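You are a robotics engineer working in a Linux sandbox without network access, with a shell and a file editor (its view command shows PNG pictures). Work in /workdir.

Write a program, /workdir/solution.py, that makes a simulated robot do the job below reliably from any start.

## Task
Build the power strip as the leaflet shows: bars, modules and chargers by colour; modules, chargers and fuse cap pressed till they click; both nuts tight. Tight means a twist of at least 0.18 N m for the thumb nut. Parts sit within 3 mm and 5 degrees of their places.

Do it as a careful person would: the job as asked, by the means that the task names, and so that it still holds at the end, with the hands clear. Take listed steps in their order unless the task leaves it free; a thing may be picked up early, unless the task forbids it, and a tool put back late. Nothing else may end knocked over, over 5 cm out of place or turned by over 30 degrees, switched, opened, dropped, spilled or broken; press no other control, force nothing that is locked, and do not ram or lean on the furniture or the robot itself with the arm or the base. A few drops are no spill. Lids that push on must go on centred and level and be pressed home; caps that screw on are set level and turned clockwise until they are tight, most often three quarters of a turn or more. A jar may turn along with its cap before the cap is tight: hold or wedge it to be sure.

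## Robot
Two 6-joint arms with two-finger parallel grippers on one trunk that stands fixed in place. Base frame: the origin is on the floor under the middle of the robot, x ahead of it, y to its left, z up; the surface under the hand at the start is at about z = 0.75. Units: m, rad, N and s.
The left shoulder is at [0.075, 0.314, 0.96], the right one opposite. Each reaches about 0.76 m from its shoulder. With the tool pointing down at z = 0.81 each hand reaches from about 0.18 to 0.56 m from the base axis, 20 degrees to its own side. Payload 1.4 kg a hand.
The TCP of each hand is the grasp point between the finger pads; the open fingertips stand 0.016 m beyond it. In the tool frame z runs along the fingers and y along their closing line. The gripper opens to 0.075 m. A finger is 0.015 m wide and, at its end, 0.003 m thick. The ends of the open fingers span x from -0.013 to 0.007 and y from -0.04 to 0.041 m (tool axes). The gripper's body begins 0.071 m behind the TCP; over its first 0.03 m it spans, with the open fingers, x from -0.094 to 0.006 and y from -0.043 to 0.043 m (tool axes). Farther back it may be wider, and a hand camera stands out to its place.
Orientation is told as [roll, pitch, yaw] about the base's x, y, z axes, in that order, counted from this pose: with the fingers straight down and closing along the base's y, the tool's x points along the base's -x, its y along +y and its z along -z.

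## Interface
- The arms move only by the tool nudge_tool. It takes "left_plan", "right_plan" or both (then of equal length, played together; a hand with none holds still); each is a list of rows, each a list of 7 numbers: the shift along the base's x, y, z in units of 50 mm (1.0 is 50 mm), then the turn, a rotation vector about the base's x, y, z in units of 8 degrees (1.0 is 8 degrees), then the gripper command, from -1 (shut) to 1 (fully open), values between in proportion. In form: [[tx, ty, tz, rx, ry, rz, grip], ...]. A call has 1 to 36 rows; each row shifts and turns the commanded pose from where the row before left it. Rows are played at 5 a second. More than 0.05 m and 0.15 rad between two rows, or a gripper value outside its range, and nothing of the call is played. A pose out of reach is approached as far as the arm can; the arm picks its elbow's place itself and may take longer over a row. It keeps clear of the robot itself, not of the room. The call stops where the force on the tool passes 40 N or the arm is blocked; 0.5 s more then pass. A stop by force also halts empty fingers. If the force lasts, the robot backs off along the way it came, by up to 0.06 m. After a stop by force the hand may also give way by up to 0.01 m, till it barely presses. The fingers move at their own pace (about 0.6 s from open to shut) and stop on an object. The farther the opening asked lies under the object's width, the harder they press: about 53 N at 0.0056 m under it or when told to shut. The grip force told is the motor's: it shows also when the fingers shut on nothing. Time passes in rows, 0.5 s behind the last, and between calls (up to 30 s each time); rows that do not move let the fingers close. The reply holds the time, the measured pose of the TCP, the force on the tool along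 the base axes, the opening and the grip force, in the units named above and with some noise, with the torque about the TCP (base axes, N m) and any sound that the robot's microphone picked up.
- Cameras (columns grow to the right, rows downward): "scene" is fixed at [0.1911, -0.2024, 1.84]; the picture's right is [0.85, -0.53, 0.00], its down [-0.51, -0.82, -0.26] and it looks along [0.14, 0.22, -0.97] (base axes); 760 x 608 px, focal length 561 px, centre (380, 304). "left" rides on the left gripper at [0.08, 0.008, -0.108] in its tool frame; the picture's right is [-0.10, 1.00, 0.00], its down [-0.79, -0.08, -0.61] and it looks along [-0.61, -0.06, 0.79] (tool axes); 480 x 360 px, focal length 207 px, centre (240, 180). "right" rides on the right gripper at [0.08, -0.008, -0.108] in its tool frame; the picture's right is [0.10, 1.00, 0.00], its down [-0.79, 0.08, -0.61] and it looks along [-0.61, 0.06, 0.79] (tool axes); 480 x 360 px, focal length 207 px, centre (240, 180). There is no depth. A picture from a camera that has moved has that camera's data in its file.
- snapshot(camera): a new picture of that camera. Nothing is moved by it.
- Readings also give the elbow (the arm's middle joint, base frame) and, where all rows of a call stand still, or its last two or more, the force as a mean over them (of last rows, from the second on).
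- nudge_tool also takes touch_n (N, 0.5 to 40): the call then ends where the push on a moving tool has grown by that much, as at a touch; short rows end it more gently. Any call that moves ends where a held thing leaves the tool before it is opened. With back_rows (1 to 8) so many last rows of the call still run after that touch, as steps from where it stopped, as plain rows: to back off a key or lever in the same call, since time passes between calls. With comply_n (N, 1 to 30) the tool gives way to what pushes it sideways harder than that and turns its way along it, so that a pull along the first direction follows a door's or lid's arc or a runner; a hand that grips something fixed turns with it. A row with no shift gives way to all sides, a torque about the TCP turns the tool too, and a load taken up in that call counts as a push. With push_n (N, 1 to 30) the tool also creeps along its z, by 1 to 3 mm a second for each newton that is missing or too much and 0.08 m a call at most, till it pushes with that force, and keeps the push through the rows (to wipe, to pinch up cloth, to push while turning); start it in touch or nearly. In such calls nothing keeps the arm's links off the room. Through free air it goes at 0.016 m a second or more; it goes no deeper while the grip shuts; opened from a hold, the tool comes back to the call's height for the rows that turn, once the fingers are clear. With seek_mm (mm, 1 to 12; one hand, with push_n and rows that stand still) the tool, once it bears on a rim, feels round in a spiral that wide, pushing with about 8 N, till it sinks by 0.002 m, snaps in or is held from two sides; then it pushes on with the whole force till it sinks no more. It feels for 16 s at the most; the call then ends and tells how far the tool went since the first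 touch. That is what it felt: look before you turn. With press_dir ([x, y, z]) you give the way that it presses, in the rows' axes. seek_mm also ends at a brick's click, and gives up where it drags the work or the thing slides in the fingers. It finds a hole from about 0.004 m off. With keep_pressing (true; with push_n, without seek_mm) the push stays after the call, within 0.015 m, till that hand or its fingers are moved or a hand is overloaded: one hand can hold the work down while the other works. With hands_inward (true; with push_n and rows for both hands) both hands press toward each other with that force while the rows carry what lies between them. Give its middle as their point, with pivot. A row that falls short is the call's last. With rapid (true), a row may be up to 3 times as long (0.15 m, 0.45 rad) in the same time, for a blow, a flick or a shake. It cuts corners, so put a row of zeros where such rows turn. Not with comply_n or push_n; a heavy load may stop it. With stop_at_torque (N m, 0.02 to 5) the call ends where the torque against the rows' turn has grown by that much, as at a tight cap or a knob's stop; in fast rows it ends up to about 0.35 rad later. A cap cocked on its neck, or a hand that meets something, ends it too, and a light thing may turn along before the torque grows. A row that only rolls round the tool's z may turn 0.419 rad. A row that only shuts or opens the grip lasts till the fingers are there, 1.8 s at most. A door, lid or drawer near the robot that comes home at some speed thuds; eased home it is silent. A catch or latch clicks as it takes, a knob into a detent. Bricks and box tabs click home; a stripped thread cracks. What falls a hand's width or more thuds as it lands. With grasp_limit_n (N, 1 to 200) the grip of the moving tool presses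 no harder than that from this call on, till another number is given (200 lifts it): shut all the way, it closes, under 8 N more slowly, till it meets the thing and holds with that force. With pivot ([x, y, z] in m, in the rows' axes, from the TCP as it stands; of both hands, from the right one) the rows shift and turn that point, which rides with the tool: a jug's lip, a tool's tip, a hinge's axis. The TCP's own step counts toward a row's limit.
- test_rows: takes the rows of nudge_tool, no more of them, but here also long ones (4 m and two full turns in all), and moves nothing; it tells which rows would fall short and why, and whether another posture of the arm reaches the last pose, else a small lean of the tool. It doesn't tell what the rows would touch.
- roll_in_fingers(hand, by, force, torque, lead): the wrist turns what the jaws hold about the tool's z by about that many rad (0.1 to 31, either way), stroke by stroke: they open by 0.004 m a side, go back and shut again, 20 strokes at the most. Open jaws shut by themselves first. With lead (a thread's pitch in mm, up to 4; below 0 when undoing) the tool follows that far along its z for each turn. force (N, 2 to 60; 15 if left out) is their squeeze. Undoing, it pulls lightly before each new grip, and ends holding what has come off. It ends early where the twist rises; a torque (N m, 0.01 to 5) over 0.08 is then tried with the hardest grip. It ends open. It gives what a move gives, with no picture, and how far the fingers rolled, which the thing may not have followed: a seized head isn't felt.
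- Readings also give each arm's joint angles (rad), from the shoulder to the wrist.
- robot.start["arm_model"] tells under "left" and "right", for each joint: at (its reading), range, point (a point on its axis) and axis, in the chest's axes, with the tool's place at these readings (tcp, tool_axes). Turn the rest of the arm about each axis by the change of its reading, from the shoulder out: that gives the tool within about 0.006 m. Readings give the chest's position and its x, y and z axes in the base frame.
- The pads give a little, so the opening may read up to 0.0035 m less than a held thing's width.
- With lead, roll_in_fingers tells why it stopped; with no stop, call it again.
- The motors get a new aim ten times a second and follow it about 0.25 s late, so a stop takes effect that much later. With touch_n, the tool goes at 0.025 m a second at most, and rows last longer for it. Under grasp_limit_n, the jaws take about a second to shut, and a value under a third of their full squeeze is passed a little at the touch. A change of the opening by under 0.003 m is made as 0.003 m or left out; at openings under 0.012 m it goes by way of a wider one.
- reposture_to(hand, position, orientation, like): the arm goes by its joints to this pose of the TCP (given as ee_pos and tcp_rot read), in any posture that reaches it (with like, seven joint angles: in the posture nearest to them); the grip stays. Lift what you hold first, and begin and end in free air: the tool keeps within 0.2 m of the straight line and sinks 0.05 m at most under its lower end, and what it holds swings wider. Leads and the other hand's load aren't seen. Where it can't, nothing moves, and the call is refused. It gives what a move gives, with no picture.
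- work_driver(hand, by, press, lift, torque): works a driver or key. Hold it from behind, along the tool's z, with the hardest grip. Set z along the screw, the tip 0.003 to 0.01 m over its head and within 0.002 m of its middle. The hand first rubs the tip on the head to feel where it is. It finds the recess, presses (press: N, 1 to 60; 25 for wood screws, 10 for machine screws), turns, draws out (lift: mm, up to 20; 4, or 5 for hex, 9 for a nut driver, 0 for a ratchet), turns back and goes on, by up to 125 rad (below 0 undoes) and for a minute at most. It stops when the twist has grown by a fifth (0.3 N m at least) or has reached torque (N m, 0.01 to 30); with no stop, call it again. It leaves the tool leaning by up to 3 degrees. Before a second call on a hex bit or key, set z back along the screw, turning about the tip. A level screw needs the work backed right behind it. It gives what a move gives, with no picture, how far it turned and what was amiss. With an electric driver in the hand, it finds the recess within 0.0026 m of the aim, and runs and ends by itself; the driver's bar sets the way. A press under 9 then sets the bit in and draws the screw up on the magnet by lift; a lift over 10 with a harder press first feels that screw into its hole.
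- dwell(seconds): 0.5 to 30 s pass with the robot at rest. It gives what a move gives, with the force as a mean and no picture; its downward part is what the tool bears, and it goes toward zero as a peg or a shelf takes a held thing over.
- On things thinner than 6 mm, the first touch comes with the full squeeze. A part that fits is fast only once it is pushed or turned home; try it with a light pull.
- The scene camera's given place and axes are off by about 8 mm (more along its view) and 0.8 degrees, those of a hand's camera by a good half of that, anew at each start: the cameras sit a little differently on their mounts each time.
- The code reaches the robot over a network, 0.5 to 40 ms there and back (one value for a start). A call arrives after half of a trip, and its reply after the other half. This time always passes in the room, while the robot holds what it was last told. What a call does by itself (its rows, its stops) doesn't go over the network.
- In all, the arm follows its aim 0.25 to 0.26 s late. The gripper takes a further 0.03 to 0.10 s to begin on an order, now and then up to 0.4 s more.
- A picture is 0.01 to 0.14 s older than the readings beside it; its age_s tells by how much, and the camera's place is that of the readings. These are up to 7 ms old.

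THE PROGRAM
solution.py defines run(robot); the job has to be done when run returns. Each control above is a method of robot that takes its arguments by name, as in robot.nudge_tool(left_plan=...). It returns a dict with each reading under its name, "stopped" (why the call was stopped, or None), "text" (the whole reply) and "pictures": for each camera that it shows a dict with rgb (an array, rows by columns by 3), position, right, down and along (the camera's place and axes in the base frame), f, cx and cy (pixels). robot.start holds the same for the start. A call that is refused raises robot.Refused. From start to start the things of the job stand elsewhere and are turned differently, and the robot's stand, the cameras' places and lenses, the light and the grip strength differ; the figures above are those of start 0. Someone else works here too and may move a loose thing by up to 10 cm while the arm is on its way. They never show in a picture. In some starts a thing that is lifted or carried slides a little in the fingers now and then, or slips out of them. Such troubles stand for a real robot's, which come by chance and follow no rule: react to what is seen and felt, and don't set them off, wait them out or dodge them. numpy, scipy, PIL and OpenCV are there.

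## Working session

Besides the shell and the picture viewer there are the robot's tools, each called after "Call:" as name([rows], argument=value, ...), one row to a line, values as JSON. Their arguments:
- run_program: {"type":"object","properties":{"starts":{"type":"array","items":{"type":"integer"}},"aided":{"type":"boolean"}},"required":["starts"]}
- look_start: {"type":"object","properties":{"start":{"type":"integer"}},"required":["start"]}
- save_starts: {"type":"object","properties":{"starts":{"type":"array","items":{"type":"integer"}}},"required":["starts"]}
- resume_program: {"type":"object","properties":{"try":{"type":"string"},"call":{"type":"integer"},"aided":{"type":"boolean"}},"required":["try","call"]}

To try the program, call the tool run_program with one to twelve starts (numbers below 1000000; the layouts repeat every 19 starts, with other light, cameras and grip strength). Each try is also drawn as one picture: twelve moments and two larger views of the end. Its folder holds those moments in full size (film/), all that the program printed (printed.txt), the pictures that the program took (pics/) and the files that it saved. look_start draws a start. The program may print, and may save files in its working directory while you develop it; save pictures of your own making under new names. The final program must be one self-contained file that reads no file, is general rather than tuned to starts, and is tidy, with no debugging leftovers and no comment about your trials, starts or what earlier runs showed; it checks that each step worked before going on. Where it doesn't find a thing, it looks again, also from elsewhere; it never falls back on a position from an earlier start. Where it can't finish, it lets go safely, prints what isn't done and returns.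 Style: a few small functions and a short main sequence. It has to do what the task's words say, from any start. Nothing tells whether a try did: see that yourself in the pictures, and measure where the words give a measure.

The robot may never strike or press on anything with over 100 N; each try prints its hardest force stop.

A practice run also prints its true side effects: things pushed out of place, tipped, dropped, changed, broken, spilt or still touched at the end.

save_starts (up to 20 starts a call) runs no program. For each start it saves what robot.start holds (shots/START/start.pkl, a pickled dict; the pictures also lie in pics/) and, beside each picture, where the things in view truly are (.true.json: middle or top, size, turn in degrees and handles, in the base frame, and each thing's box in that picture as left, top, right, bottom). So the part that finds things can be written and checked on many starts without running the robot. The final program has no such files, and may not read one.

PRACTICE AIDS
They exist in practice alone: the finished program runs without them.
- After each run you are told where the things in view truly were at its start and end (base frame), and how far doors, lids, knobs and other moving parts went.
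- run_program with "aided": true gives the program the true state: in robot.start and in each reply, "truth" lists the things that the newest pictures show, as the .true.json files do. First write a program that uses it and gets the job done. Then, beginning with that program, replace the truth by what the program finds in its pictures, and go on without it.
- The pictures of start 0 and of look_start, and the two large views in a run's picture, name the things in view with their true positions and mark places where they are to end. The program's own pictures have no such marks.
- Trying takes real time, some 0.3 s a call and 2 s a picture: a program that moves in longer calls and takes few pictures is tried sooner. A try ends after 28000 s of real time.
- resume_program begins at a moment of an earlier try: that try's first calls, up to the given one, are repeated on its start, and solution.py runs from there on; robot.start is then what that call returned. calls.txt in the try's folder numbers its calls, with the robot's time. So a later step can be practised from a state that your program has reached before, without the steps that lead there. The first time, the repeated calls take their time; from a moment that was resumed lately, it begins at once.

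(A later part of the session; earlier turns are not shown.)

```bash
cd /workdir && ls && wc -l src/*.py && ls runs
```

```text
ba.pkl
ba.py
build.py
dims.json
ed.py
exp
fing.pkl
fing.py
lay.py
lg
lib.py
models.py
pics
res.pkl
runs
sh.py
shots
solution.py
src
start0
t1.py
t10.py
t11.py
t12.py
t13.py
t14.py
t15.py
t16.py
t17.py
t18.py
t19.py
t2.py
t20.py
t21.py
t22.py
t23.py
t24.py
t3.py
t4.py
t5.py
t6.py
t7.py
t8.py
t9.py
v
   97 src/a_geo.py
   66 src/b_shape.py
   90 src/c_parts.py
  182 src/d_view.py
   52 src/dbg.py
  135 src/e_arm.py
  154 src/f_world.py
   71 src/g_motion.py
  193 src/h_find.py
  154 src/i_plan.py
   85 src/j_survey.py
  259 src/k_skills.py
   18 src/z_main.py
 1556 total
002_start1
003_start0
004_start0
004_start12
004_start3
005_start0
006_start3
007_start19
007_start20
007_start22
007_start26
008_start24
008_start25
008_start27
008_start28
008_start29
008_start30
008_start33
008_start36
008_start37
009_start21
010_start21
011_start21
012_start21
013_start21
014_start21
015_start21
016_start21
017_start21
018_start39
018_start40
018_start41
018_start45
019_start41
```

```bash
cd /workdir && cat src/a_geo.py src/b_shape.py src/c_parts.py
```

```text
import time  #D
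from contextlib import contextmanager
from itertools import product, repeat

import cv2
import numpy as np
from scipy import fft
from scipy.spatial import ConvexHull
from scipy.spatial.transform import Rotation

MM, DEG = 1e-3, np.pi / 180
TABLE = 0.75
X, Y, Z = np.eye(3)


# ---------------------------------------------------------------- poses

def turn(vector):
    return cv2.Rodrigues(np.array(vector, float))[0]


def turn_vector(matrix):
    return Rotation.from_matrix(matrix).as_rotvec()


def pose(place=(0, 0, 0), axes=np.eye(3)):
    T = np.eye(4)
    T[:3, :3], T[:3, 3] = axes, place
    return T


def turned(axis, degrees):
    return pose(axes=turn(axis * degrees * DEG))


def shifted(x=0.0, y=0.0, z=0.0):
    """A shift given in millimetres."""
    return pose(np.array([x, y, z]) * MM)


def inv(T):
    return pose(-T[:3, :3].T @ T[:3, 3], T[:3, :3].T)


def apply(T, points):
    return points @ T[:3, :3].T + T[:3, 3]


def moved(T, step):
    """T shifted by step[:3] and turned about its own origin by step[3:], along the parent's axes."""
    return pose(T[:3, 3] + step[:3], turn(step[3:]) @ T[:3, :3] if len(step) > 3 else T[:3, :3])


def many_moved(T, steps):
    poses = np.tile(T, (len(steps), 1, 1))
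    poses[:, :3, 3] += steps[:, :3]
    poses[:, :3, :3] = Rotation.from_rotvec(steps[:, 3:]).as_matrix() @ T[:3, :3]
    return poses


def gap(T, origin):
    """The step that moves origin to T."""
    return np.r_[T[:3, 3] - origin[:3, 3], turn_vector(T[:3, :3] @ origin[:3, :3].T)]


def size(v):
    return np.linalg.norm(v, axis=-1)


def unit(v):
    return v / np.maximum(size(v), 1e-12)[..., None]


def heading(v):
    return np.arctan2(v[1], v[0]) / DEG


def cross_matrix(v):
    return np.array([[0, -v[2], v[1]], [v[2], 0, -v[0]], [-v[1], v[0], 0]])


def carried(origin, place):
    """How a step of a frame at origin moves a frame at place that rides on it."""
    matrix = np.eye(6)
    matrix[:3, 3:] = cross_matrix(origin[:3, 3] - place[:3, 3])
    return matrix


def both(axes):
    return np.kron(np.eye(2), axes)


def doubt(mm, degrees):
    """Standard deviations of a pose."""
    return np.r_[np.ones(3) * mm * MM, np.ones(3) * degrees * DEG]


# ---------------------------------------------------------------- shapes

class Shape:
    """Convex solids, each (corners in mm, colour, edge radius), with sample points on their edges."""

    def __init__(self, solids, spacing=2.0):
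        self.solids = [corners * MM for corners, _, _ in solids]
        self.corners, self.body = np.vstack(self.solids), max(self.solids, key=lambda solid: np.ptp(solid, axis=0).prod())
        self.colours = np.array([COLOURS[colour] for _, colour, _ in solids])
        self.matt = np.array([colour not in ("chrome", "brass", "hole") for _, colour, _ in solids])
        planes, rows, self.first, offset = [], [], [], 0
        for index, (corners, _, radius) in enumerate(solids):
            hull = ConvexHull(corners * MM)
            printed = np.ptp(corners, axis=0).min() < 0.15
            self.first.append(sum(map(len, planes)))
            planes.append(np.unique(hull.equations.round(7), axis=0))
            for a, b in {(a, b) for a, near in enumerate(hull.neighbors) for b in near if a < b}:
                na, nb = hull.equations[a, :3], hull.equations[b, :3]
                i, j = np.intersect1d(hull.simplices[a], hull.simplices[b])
                if na @ nb > 0.9999 or (printed and i < len(corners) / 2):
                    continue
                count = int(max(1, round(size(corners[i] - corners[j]) / spacing)))
                rows += [[offset + i, offset + j, (k + 0.5) / count, index, radius * MM, *na, *nb] for k in range(count)]
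            offset += len(corners)
        self.planes = np.vstack(planes).astype(np.float32)
        rows = np.array(rows)
        self.ends, self.part = rows[:, :2].astype(int), rows[:, 2:3]
        start, end = self.corners[self.ends.T]
        self.points, self.tangents = start + (end - start) * self.part, unit(end - start)
        self.owner, self.radius = rows[:, 3].astype(int), rows[:, 4:5]
        self.faces, self.lines = rows[:, 5:].reshape(-1, 2, 3), self.ends @ [len(self.corners), 1]
        self.low, self.high = self.corners.min(0), self.corners.max(0)

    def cast(self, T, rays):
        """Depth and solid first met by each camera ray, with the shape at T in the camera's frame."""
        normals = self.planes[:, :3] @ T[:3, :3].T.astype(np.float32)
        height = (normals @ T[:3, 3] - self.planes[:, 3]).astype(np.float32)
        slope = normals @ rays.T.astype(np.float32) + np.float32(1e-12)
        depth = height[:, None] / slope
        enter = np.maximum.reduceat(np.where(slope < 0, depth, 0), self.first)
        leave = np.minimum.reduceat(np.where(slope > 0, depth, 9), self.first)
        enter[(enter >= leave) | (enter <= 0)] = 9
        return enter.min(0), enter.argmin(0)


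def prism(outline, z0, z1, colour, at=(0, 0), radius=0.0):
    outline = np.array(outline, float) + at
    return np.vstack([np.c_[outline, np.full(len(outline), z)] for z in (z0, z1)]), colour, radius


def oblong(length, width, corner=0.0):
    signs = np.array([[1, 1], [-1, 1], [-1, -1], [1, -1]])
    angles = np.linspace(0, 90, 4) * DEG if corner else [0]
    return [s * [length / 2 - corner, width / 2 - corner] + corner * np.array([np.cos(a + k * np.pi / 2), np.sin(a + k * np.pi / 2)])
            for k, s in enumerate(signs) for a in angles]


def disc(diameter, sides=16):
    angles = np.arange(sides) * 2 * np.pi / sides
    return np.c_[np.cos(angles), np.sin(angles)] * diameter / 2


def decal(outline, z, colour, at=(0, 0)):
    return prism(outline, z, z + 0.1, colour, at)


COLOURS = {
    "slate": (0.43, 0.44, 0.45), "black": (0.24, 0.24, 0.25), "hole": (0.05, 0.05, 0.05), "grey": (0.60, 0.61, 0.63),
    "silver": (0.95, 0.96, 0.97), "white": (1.05, 1.05, 1.05), "brown": (0.50, 0.33, 0.23), "green": (0.28, 0.60, 0.35),
    "blue": (0.26, 0.43, 0.79), "red": (0.86, 0.29, 0.26), "tan": (0.66, 0.46, 0.29), "brass": (0.64, 0.53, 0.26),
    "orange": (1.06, 0.62, 0.30), "yellow": (0.91, 0.73, 0.22), "chrome": (0.7, 0.7, 0.7), "paper": (0.8, 0.8, 0.76)}
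BARS = {"brown": -19, "green": 0, "blue": 19}
BAYS = {"black": -125, "grey": -75, "white": -25, "red": 25, "blue": 75, "green": 125}
CHARGERS = ("white", "red", "blue")
ENDS = (-1, 1)
STUD, STUD_TOP = 172, 69


def chassis_solids():
    solids = [prism(oblong(390, 74), 2, 8, "slate")]
    for end in ENDS:
        solids += [prism(oblong(43.5, 57.5), 8, 28, "black", (end * 168.2, 0)),
                   prism(disc(5.1, 12), 28, STUD_TOP, "chrome", (end * STUD, 0))]
    for colour, y in BARS.items():
        solids.append(decal(oblong(200, 6.2), 8, colour, (0, y)))
        solids += [prism(oblong(12, 3), 8, 19, colour, (end * 135.3, y + side * 3.8)) for end in ENDS for side in ENDS]
    return solids


def bar_solids(colour):
    return [prism(oblong(289, 3), -9, 9, "brass", radius=1), prism(oblong(220, 3.2), -5.4, 5.4, colour)]


def deck_solids():
    solids = [prism(oblong(380, 56, 4), 0, 5, "tan")]
    for end in ENDS:
        solids += [decal(disc(6.2, 12), 5, "hole", (end * STUD, 0)), prism(oblong(299, 2), 5, 9, "tan", (0, end * 23.5)),
                   prism(oblong(2, 45), 5, 9, "tan", (end * 148.5, 0))]
    solids += [prism(oblong(5, 45), 5, 9, "tan", (x, 0)) for x in range(-100, 101, 50)]
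    return solids + [decal(oblong(42.5, 42.5), 5, colour, (x, 0)) for colour, x in BAYS.items()]


def module_solids(colour):
    labels = [decal(oblong(15, 4.4), 28, "grey", (0, 16.1 * end)) for end in ENDS]
    tops = {"black": [prism(disc(13.6), 28, 32, "black"), decal(disc(7.4, 12), 32, "hole"), *labels],
            "grey": [prism(oblong(15.6, 23.7), 28, 30.5, "red")],
            "green": [decal(oblong(4.6, 12.4), 28, "hole", (8 * end, 0)) for end in ENDS]}
    slots = [decal(oblong(7, 2.4), 28, "hole", (0, 6.35 * end)) for end in ENDS]
    body = [prism(oblong(44, 44), 0, 8, colour, radius=0.5), prism(oblong(40, 40, 3), 8, 28, colour, radius=0.5)]
    return body + tops.get(colour, slots)


def plate_solids():
    solids = [prism(oblong(8.7, 41.3), 0, 4, "silver", (x, 0)) for x in range(-100, 101, 50)]
    for end in ENDS:
        outline = [p for p in oblong(380, 58, 4) if p[0] * end > 0] + [(end * 145.65, side * 29) for side in ENDS]
        solids += [prism(outline, 0, 4, "silver"), decal(disc(6.2, 12), 4, "slate", (end * STUD, 0)),
                   prism(oblong(291.3, 8.35), 0, 4, "silver", (0, end * 24.825))]
    return solids


def charger_solids(colour):
    blades = [prism(oblong(6.3, 1.5), -16, 0, "chrome", (0, 6.35 * end)) for end in ENDS]
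    return [prism(oblong(22, 33, 3), 0, 44, colour, radius=0.7), decal(oblong(5, 12.5), 44, "hole"), *blades]


def holder_solids(length, width, height, holes):
    tabs = [prism(oblong(12, 14), 0, 2, "grey", (end * (length / 2 + 6), 0)) for end in ENDS]
    return [prism(oblong(length, width, 4), 0, height, "grey"), *tabs] + [decal(disc(17), height, "black", (x, 0)) for x in holes]


def finger_solids(side):
    rings = [[(x, side * y, z) for x in xy[:2] for y in xy[2:]] for z, *xy in FINGER_LEVELS]
    return [(np.array(a + b), "black", 0) for a, b in zip(rings, rings[1:])]


# Levels of a finger: z, then x of its far and near edge, then y of its inner and outer face.
FINGER_LEVELS = np.array([(-69, -72, 5, 4, 25.3), (-51.3, -65, 6.9, 3.3, 23.8), (-12.1, -29, 6.5, 0.9, 7.6), (15, -4.2, 6.3, 0.2, 2.7)])
SHAPES = {name: Shape(solids) for name, solids in {
    "chassis": chassis_solids(), "deck": deck_solids(), "face plate": plate_solids(),
    **{colour + " bar": bar_solids(colour) for colour in BARS},
    **{colour + " module": module_solids(colour) for colour in BAYS},
    **{colour + " charger": charger_solids(colour) for colour in CHARGERS},
    "end block": [prism(oblong(34, 56, 4), 0, 20, "orange", radius=0.7), decal(disc(6.2, 12), 20, "hole")],
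    "thumb nut": [prism(disc(28.6, 8), 0, 16, "black"), decal(disc(5.8, 12), 16, "hole")],
    "fuse": [prism(disc(6, 12), 6, 26, "paper"), prism(disc(6.3, 12), 0, 6, "chrome"), prism(disc(6.3, 12), 26, 32, "chrome")],
    "fuse cap": [prism(disc(21, 24), 0, 24, "yellow", radius=0.5)],
    "leaflet": [prism(oblong(200 - x, 428), 1.73 * x, 1.73 * x + 26, "paper", (100 + x / 2, 0)) for x in range(0, 170, 15)],
    "leaflet foot": [prism(oblong(3, 428), 0, 3, "grey", (x, 0)) for x in (-4, 4)],
    "fuse holder": holder_solids(30, 26, 12, []), "charger holder": holder_solids(174, 40, 18, [-58, 0, 58])}.items()}
FINGERS = {side: Shape(finger_solids(side)) for side in ENDS}
PALM = Shape([prism(oblong(100, 90), -125, -66, "black", (-44, 0))])
FINGER_OUTLINE = np.array([(-44.8, 2.1, -29.1), (-16.7, 0.2, 1.2), (-4.2, 0.2, 15.05), (6.05, 0.33, 15), (6.3, 2.73, 14.95),
                           (6.5, 7.63, -12.2), (6.9, 23.75, -51.4), (4.1, 25.3, -66.5)]) * MM
```

```bash
cd /workdir && cat src/d_view.py src/e_arm.py
```

```text
# ---------------------------------------------------------------- pictures

OPPONENT = np.array([[0.33, 0.33, 0.33], [0.7, -0.7, 0], [0.4, 0.4, -0.8]], np.float32)


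class View:
    """One picture, in brightness and two colour channels, scaled so that the table is white."""

    def __init__(self, picture, arm=None, postures=None):
        self.arm, self.postures, self.free = arm, postures, None
        self.focal, self.centre = picture["f"], np.array([picture["cx"], picture["cy"]]) - 0.5
        rgb = np.asarray(picture["rgb"], np.float32)
        self.extent = np.array(rgb.shape[1::-1])
        few = rgb[::4, ::4].reshape(-1, 3)
        grey = few[np.ptp(few, axis=1) <= 0.3 * few.max(1) + 5]
        low, high = np.percentile(grey.sum(1), [70, 92])
        self.rgb = rgb / np.maximum(grey[(grey.sum(1) >= low) & (grey.sum(1) <= high)].mean(0), 40)
        self.image = self.rgb @ OPPONENT.T
        self.slopes = {}

    def pixels(self, points):
        return self.centre + self.focal * points[..., :2] / np.maximum(points[..., 2:], 1e-3)

    def rays(self, pixels):
        return np.c_[(pixels - self.centre) / self.focal, np.ones(len(pixels))]

    def inside(self, pixels, margin=3):
        return ((pixels >= margin) & (pixels <= self.extent - 1 - margin)).all(-1)

    def change(self, pixels, across, blur):
        """Change of colour over an edge at these pixels (samples x places x 2), along each sample's normal."""
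        if blur not in self.slopes:
            smooth = cv2.GaussianBlur(self.image, (0, 0), blur)
            self.slopes[blur] = [cv2.Scharr(smooth, -1, k, 1 - k) * np.hypot(blur, 1.1) * 2.5 / 32 for k in (1, 0)]
        pixels = np.ascontiguousarray(pixels, np.float32)
        return sum(cv2.remap(slope, pixels, None, cv2.INTER_LINEAR) * across[:, k, None, None].astype(np.float32)
                   for k, slope in enumerate(self.slopes[blur]))


def first_hit(view, scene, pixels):
    """Depth and colour that the scene, a list of (shape, pose in the camera's frame), shows at the pixels."""
    depth, colour = np.full(len(pixels), 9.0), np.ones((len(pixels), 3))
    for shape, T in scene:
        corners = apply(T, shape.corners)
        box = view.pixels(corners)
        near = np.flatnonzero(((pixels >= box.min(0)) & (pixels <= box.max(0))).all(1))
        if len(near) and corners[:, 2].max() > 0:
            hit, solid = shape.cast(T, view.rays(pixels[near]))
            closer = hit < depth[near]
            depth[near[closer]], colour[near[closer]] = hit[closer], shape.colours[solid[closer]]
    return depth, colour


def visible_edges(view, shape, T, others=(), most=500):
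    """The edge points of a shape at T that nothing hides from the view."""
    points, faces = apply(T, shape.points), shape.faces @ T[:3, :3].T
    facing = np.einsum("nfk,nk->nf", faces, points) < 0
    rim, outward = facing[:, 0] != facing[:, 1], unit(faces.sum(1))
    sharp = (faces[:, 0] * faces[:, 1]).sum(1) < 0.8
    keep = np.flatnonzero((rim | (sharp & facing.all(1))) & (points[:, 2] > 0.02) & view.inside(view.pixels(points)))
    keep = keep[np.argsort(np.random.default_rng(0).random(len(keep)) * points[keep, 2] ** 2)[:3 * most]]
    points, outward, radius = points[keep], outward[keep], shape.radius[keep] * sharp[keep, None]
    side = unit(np.cross(points, shape.tangents[keep] @ T[:3, :3].T))
    side *= np.where((side * outward).sum(1) < 0, -1, 1)[:, None]
    across = unit(side[:, :2])
    probes = view.pixels(points) + np.array([-1.3, -0.25, 0.25, 1.3])[:, None, None] * across
    depth, colour = first_hit(view, [(shape, T), *others], probes.reshape(-1, 2))
    depth, colour = depth.reshape(4, -1) - points[:, 2], colour.reshape(4, -1, 3)
    slack = 1.5 * points[:, 2] / view.focal
    contrast = (colour[2] + colour[3] - colour[0] - colour[1]) / 2 @ OPPONENT.T
    bend = np.abs(depth[0] - depth[1] - depth[2] + depth[3]) + np.abs(depth[1] - depth[2] - (depth[0] - depth[3]) / 5.2)
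    own = (colour[1] == shape.colours[shape.owner[keep]]).all(1)
    good = own & (depth[1:3].min(0) > -slack) & (depth.min(0) > -6 * slack) & ((size(contrast) > 0.05) | (bend > 0.4 * slack))
    contrast[(colour[1:3] == COLOURS["chrome"]).all(2).any(0)] = 0
    contrast[(colour[1:3] == COLOURS["brass"]).all(2).any(0), 0] = 0
    points += radius * (np.where(rim[keep, None], side, outward) - 1.41 * outward)
    good = np.flatnonzero(good)[:most]
    return Edges(view, apply(inv(T), points[good]), across[good], contrast[good], keep[good])


class Edges:
    """Edge points of one thing, their normals in a view, and the change of colour expected over each."""

    def __init__(self, view, points, across, contrast, index=None):
        self.view, self.points, self.across, self.plain, self.index = view, points, across, size(contrast) < 0.16, index
        self.gain = np.ones(contrast.shape, np.float32)
        self.gain[:, 0] = np.where(size(contrast[:, 1:]) > 0.14, np.minimum(2 * np.abs(contrast[:, 0]), 0.5), 1)
        self.contrast = np.float32(contrast * self.gain)
        self.weight = np.where(self.plain, 0.4, 1.0)

    def strength(self, pixels, blur):
        """How like its expected edge each point's surroundings are at these pixels; 1 is a clear edge."""
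        change = self.view.change(pixels, self.across, blur) * self.gain[:, None]
        along = np.einsum("nkc,nc->nk", change, unit(self.contrast))
        astray = np.sqrt(np.maximum(np.einsum("nkc,nkc->nk", change, change) - along ** 2, 0))
        coloured = (along - 0.6 * astray) / (0.03 + 0.25 * size(self.contrast)[:, None])
        return np.where(self.plain[:, None], np.abs(change[..., 0]) / 0.09, np.maximum(coloured, 0))

    def scores(self, poses, blur):
        """Share of the edges that the picture bears out, for each of many poses."""
        points = np.einsum("kij,nj->nki", poses[:, :3, :3], self.points, optimize=True) + poses[:, :3, 3]
        return self.weight @ np.tanh(0.6 * self.strength(self.view.pixels(points), blur)) / max(self.weight.sum(), 1e-9)

    def offsets(self, T, reach):
        """Pixels from each point to the nearest fitting edge, its weight, and how a step of T changes them."""
        points = apply(T, self.points)
        steps = np.arange(-reach - 0.5, reach + 0.6, 0.5)
        s = self.strength(self.view.pixels(points)[:, None] + steps[:, None] * self.across[:, None], 0.7)
        peak = (s[:, 1:-1] >= s[:, :-2]) & (s[:, 1:-1] > s[:, 2:]) & (s[:, 1:-1] > 0.45)
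        merit = peak * np.tanh(0.6 * s[:, 1:-1]) * np.exp(-0.8 * (steps[1:-1] / reach) ** 2)
        row, best = np.arange(len(s)), merit.argmax(1) + 1
        before, top, after = s[row, best - 1], s[row, best], s[row, best + 1]
        offset = steps[best] + 0.25 * np.clip((after - before) / np.maximum(2 * top - before - after, 1e-6), -1, 1)
        pull = np.c_[self.across, -(self.across * points[:, :2]).sum(1) / points[:, 2]] * self.view.focal / points[:, 2:]
        slope = np.c_[pull, np.cross(points - T[:3, 3], pull)]
        return offset, self.weight * (merit.max(1) > 0) * np.minimum(top, 1), slope


def best_guess(view, shape, T, spread, others):
    """The best-fitting of many poses drawn around T with this covariance, narrowed down round by round."""
    random, root = np.random.default_rng(1), np.linalg.cholesky(spread + 1e-14 * np.eye(6))
    mean, shrunk, best = np.zeros(6), np.eye(6), T
    for _ in range(7):
        edges = visible_edges(view, shape, best, others, 160)
        if len(edges.points) < 10:
            break
        draws = mean + np.vstack([np.zeros(6), random.normal(size=(700, 6))]) @ shrunk.T
        poses = many_moved(T, draws @ root.T)
        scatter = np.median([size(view.pixels(poses[:, :3, :3] @ p + poses[:, :3, 3]).std(0)) for p in edges.points[:9]])
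        scores = edges.scores(poses, float(np.clip(np.round(scatter / 3), 1, 4))) - 0.002 * size(draws) ** 2
        order = np.argsort(-scores)[:30]
        mean, best = draws[order[0]], poses[order[0]]
        if scatter < 2.5:
            break
        shrunk = np.linalg.cholesky(np.cov(draws[order].T) + 0.05 * shrunk @ shrunk.T)
    return best


def colour_votes(view, shape, T, others):
    """For pixels that should show a shape: the brightness expected there, and whether the colour is like its own."""
    inner = shape.body.min(0) + np.ptp(shape.body, axis=0) * np.random.default_rng(3).uniform(0.15, 0.85, (200, 3))
    pixels = view.pixels(apply(T, inner))
    pixels = pixels[view.inside(pixels)].round()
    depth, solid = shape.cast(T, view.rays(pixels))
    shown = (depth < first_hit(view, others, pixels)[0]) & shape.matt[solid]
    seen, wanted = view.image[tuple(pixels[shown].astype(int).T[::-1])], shape.colours[solid[shown]] @ OPPONENT.T
    tint, hue = seen[:, 1:] / (seen[:, :1] + 0.05), wanted[:, 1:] / (wanted[:, :1] + 0.05)
    nearest = hue * np.clip((tint * hue).sum(1) / (size(hue) ** 2 + 1e-6), 0.35, 1.8)[:, None]
    light = seen[:, 0] / wanted[:, 0]
    return np.c_[wanted[:, 0], (size(tint - nearest) < 0.13 + 0.12 * size(nearest)) & (light > 0.25) & (light < 2.2)]


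def colour_fit(votes):
    """From 0.3 to 1: how well the worst of a shape's main colours is borne out."""
    groups = [votes[votes[:, 0] == light, 1] for light in np.unique(votes[:, 0])]
    return min([1.0] + [0.3 + 1.2 * group.mean() for group in groups if len(group) > max(15, len(votes) / 4)])


def weigh(lines, weight, slope, offset):
    """Least-squares sums for edge points, where each straight line may show a quarter of a pixel off as a whole."""
    rows, members = np.c_[slope, offset], (np.unique(lines)[:, None] == lines) * weight
    sums = members @ rows
    total = rows.T @ (rows * weight[:, None]) - sums.T @ (sums / (members.sum(1, keepdims=True) + 16))
    return total[:6, :6], total[:6, 6]


def fit_shape(view, shape, expected, spread, others):
    """Fits a shape to a view. Gives its pose, the share of edges found, and the evidence as (information, pull)."""
    T, prior = best_guess(view, shape, expected, spread, others), np.linalg.inv(spread + 1e-14 * np.eye(6))
    for reaches in ((3, 2.5), (2, 1.5, 1.5)):
        edges = visible_edges(view, shape, T, others)
        if len(edges.points) < 10:
            return T, 0.0, None
        for reach in reaches:
            offset, weight, slope = edges.offsets(T, reach)
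            share = edges.weight @ ((weight > 0) & (np.abs(offset) < 0.9)) / edges.weight.sum()
            information, pull = weigh(shape.lines[edges.index], 4 * weight / (1 + (3 * offset / reach) ** 2), slope, offset)
            pull += information @ gap(T, expected)
            T = moved(expected, np.linalg.solve(information + prior, pull))
    return T, share, (information, pull)


# ---------------------------------------------------------------- arms

DOWN = pose(axes=np.diag([-1.0, 1.0, -1.0]))
UPPER_ARM, FOREARM, ELBOW_BEND, WRIST = 0.264, np.hypot(0.245, 0.06), np.arctan2(0.06, 0.245), 0.074
WRIST_TO_TOOL = np.array([0.044, 0, 0.1663])
JOINT_LOW, JOINT_HIGH = np.array([[-2.0, -1.0, 0.39, -1.535, -1.535, -2.059], [2.0, 2.059, 2.75, 1.535, 1.535, 2.059]])
FRICTION, STIFFNESS = np.array([0.13, 0.35, 0.3, 0.25, 0.25, 0.27]) * DEG, np.array([80, 80, 80, 10, 10, 10])
OPEN = 0.075


def forward(side, q):
    """Tool pose for the joint angles, which all count about the base's positive axes when the tool hangs down."""
    elbow, pitch = q[1] + q[2] - ELBOW_BEND, q[1] + q[2] + q[3] - np.pi
    out = 0.02 + UPPER_ARM * np.sin(q[1]) + FOREARM * np.sin(elbow) - WRIST * np.sin(pitch)
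    up = UPPER_ARM * np.cos(q[1]) + FOREARM * np.cos(elbow) - WRIST * np.cos(pitch)
    axes = turn(Z * q[0]) @ turn(Y * pitch) @ turn(X * q[4]) @ turn(Z * q[5]) @ DOWN[:3, :3]
    return pose(axes @ WRIST_TO_TOOL + [0.06 + out * np.cos(q[0]), 0.3 * side + out * np.sin(q[0]), 0.96 + up], axes)


def backward(side, T):
    """Joint angles for one or many tool poses; beyond its reach the arm comes out stretched."""
    wrist = T[..., :3, 3] - T[..., :3, :3] @ WRIST_TO_TOOL - [0.06, 0.3 * side, 0.96]
    heading = np.arctan2(wrist[..., 1], wrist[..., 0])
    cos, sin, axes = np.cos(heading)[..., None], np.sin(heading)[..., None], T[..., :3, :3] @ DOWN[:3, :3]
    ahead, left = cos * axes[..., 0, :] + sin * axes[..., 1, :], cos * axes[..., 1, :] - sin * axes[..., 0, :]
    pitch = np.arctan2(ahead[..., 2], axes[..., 2, 2])
    out, up = size(wrist[..., :2]) - 0.02 + WRIST * np.sin(pitch), wrist[..., 2] + WRIST * np.cos(pitch)
    bend = np.arccos(np.clip((out ** 2 + up ** 2 - UPPER_ARM ** 2 - FOREARM ** 2) / (2 * UPPER_ARM * FOREARM), -1, 0.996))
    shoulder = np.arctan2(out, up) - np.arctan2(FOREARM * np.sin(bend), UPPER_ARM + FOREARM * np.cos(bend))
    return np.stack([heading, shoulder, bend + ELBOW_BEND, pitch - shoulder - bend - ELBOW_BEND + np.pi,
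                     np.arcsin(np.clip(-left[..., 2], -1, 1)), np.arctan2(left[..., 0], left[..., 1])], -1)


def joint_room(q):
    return np.minimum(q - JOINT_LOW, JOINT_HIGH - q).min(-1)


def hand_pose(place, yaw=0.0, pitch=0.0, roll=0.0):
    """Fingers down, then pitched so that they point away from the camera's side, then turned; in degrees."""
    return pose(place) @ turned(Z, yaw) @ turned(X, roll) @ turned(Y, -pitch) @ DOWN


class Arm:
    """An arm's readings, and its estimated errors: of its base, joint zeros, sag, play and tool, and a passing rest."""
    ERRORS = np.r_[doubt((10, 5, 6), 0.6), np.array([0.6, 0.8, 0.8, 3.5, 1.5, 1.8, 0.5, 0.5, 0.5, 0.05]) * DEG,
                   doubt((0.7, 0.7, 2), 0.3), doubt(0.9, 0.2)]

    def __init__(self, name, start):
        self.name, self.side = name, 1 if name == "left" else -1
        self.error, self.play, self.q, self.slot = np.zeros(len(self.ERRORS)), 0.0, np.zeros(6), None
        self.read(start)
        picture = start["pictures"][name]
        axes = Rotation.from_matrix(np.c_[picture["right"], picture["down"], picture["along"]]).as_matrix()
        self.mount = inv(self.reading) @ pose(picture["position"], axes)
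        self.aim, self.trim, self.opening, self.held, self.held_width = self.reading, np.zeros(6), OPEN, None, 0.0

    def read(self, reply):
        axes = Rotation.from_euler("xyz", reply[self.name + "_tcp_rot"]).as_matrix()
        self.reading = pose(reply[self.name + "_ee_pos"], axes) @ DOWN
        q = backward(self.side, self.reading)
        self.play, self.q = np.clip(self.play + (q[0] - self.q[0]) / (0.15 * DEG), -1, 1), q
        self.width = reply[self.name + "_gripper_width"]
        self.force = np.array(reply.get(self.name + "_mean force", reply[self.name + "_ft_force"]))

    def bent(self, q, e):
        """How far the joints truly stand from their readings."""
        q1, q2, q3, q4 = np.moveaxis(q[..., 1:5], -1, 0)
        return e[6:12] + np.stack(np.broadcast_arrays(-(0.12 * DEG + e[15]) * self.play, DEG + e[12] * (np.sin(q1) - 0.7), 0,
                                                      (0.7 * DEG + e[13]) * np.sin(q1 + q2 + q3), -(0.9 * DEG + e[14]) * np.sin(q4), 0), -1)

    def base(self, e):
        foot = pose([0.06, 0.3 * self.side, 0.92])
        return moved(foot, e[:6] - [0, 0, 0, 0, 1.2 * DEG, 0]) @ inv(foot)

    def where(self, q=None, error=None):
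        """Where the tool truly is at these joint readings."""
        q, e = self.q if q is None else q, self.error if error is None else error
        return moved(self.base(e) @ forward(self.side, q + self.bent(q, e)) @ moved(np.eye(4), e[16:22]), e[22:])

    def joints_for(self, poses):
        """The joint readings at which the tool truly has this pose, or each of these."""
        e, poses = self.error, np.array(poses)
        poses[..., :3, 3] -= e[22:25]
        poses[..., :3, :3] = turn(-e[25:]) @ poses[..., :3, :3]
        q = backward(self.side, inv(self.base(e)) @ poses @ inv(moved(np.eye(4), e[16:22])))
        return q - self.bent(q - self.bent(q, e), e)

    def reading_for(self, T):
        return forward(self.side, self.joints_for(T))

    def strain(self, wrench):
        """How far the soft joints must be aimed ahead for the tool to exert this force and torque."""
        return np.array([gap(forward(self.side, self.q + 1e-5 * e), forward(self.side, self.q)) for e in np.eye(6)]) / 1e-5 @ wrench / STIFFNESS

    def slopes(self, count):
        slopes, here = np.zeros((6, count)), self.where()
        nudged = np.array([self.where(error=self.error + 1e-5 * e) for e in np.eye(len(self.error))])
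        spins = nudged[:, :3, :3] @ here[:3, :3].T
        slopes[:, self.slot] = np.c_[nudged[:, :3, 3] - here[:3, 3], spins[:, [2, 0, 1], [1, 2, 0]]].T / 1e-5
        return slopes

    def absorb(self, step):
        self.error = self.error + step

    def hand(self):
        """The gripper's shapes in the tool's frame."""
        return [(PALM, np.eye(4))] + [(FINGERS[side], pose(Y * side * self.width / 2)) for side in ENDS]


def finger_edges(view, width, mount):
    counts = (size(np.diff(FINGER_OUTLINE, axis=0)) / MM).astype(int) + 2
    pairs = list(zip(FINGER_OUTLINE, FINGER_OUTLINE[1:], counts))
    points = np.vstack([a + (b - a) * (np.arange(n)[:, None] + 0.5) / n for a, b, n in pairs]) + Y * width / 2
    tangents = np.vstack([np.tile(b - a, (n, 1)) for a, b, n in pairs])
    points, tangents = np.vstack([points, points * [1, -1, 1]]), np.vstack([-tangents, tangents * [1, -1, 1]])
    across = unit(np.cross(apply(inv(mount), points), tangents @ mount[:3, :3])[:, :2])
    return Edges(view, points, across, np.tile([0.5, 0, 0], (len(points), 1)))


def fit_mount(shots, told):
    """The camera's true place on the hand, from pictures of the fingers at several openings, and how well it fits."""
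    spread = doubt(6, 0.5)
    draws = np.random.default_rng(2).normal(size=(4000, 6)) * doubt(6, 0.01)
    poses = np.linalg.inv(many_moved(told, draws))
    mount = inv(poses[np.argmax(sum(finger_edges(view, width, told).scores(poses, 3.0) for view, width in shots))])
    for reach in (6, 5, 4, 3, 2, 2, 1.5, 1.5):
        found = [finger_edges(view, width, mount).offsets(inv(mount), reach) for view, width in shots]
        offset, weight, slope = map(np.concatenate, zip(*found))
        slope = -slope @ both(mount[:3, :3].T) @ carried(mount, np.eye(4))
        weight = 3 * weight / (1 + (3 * offset / reach) ** 2)
        mount = moved(mount, np.linalg.solve(slope.T @ (slope * weight[:, None]) + np.diag(spread ** -2),
                                             slope.T @ (weight * offset) + gap(told, mount) / spread ** 2))
    return mount, np.mean((weight > 0) & (np.abs(offset) < 0.8))
```

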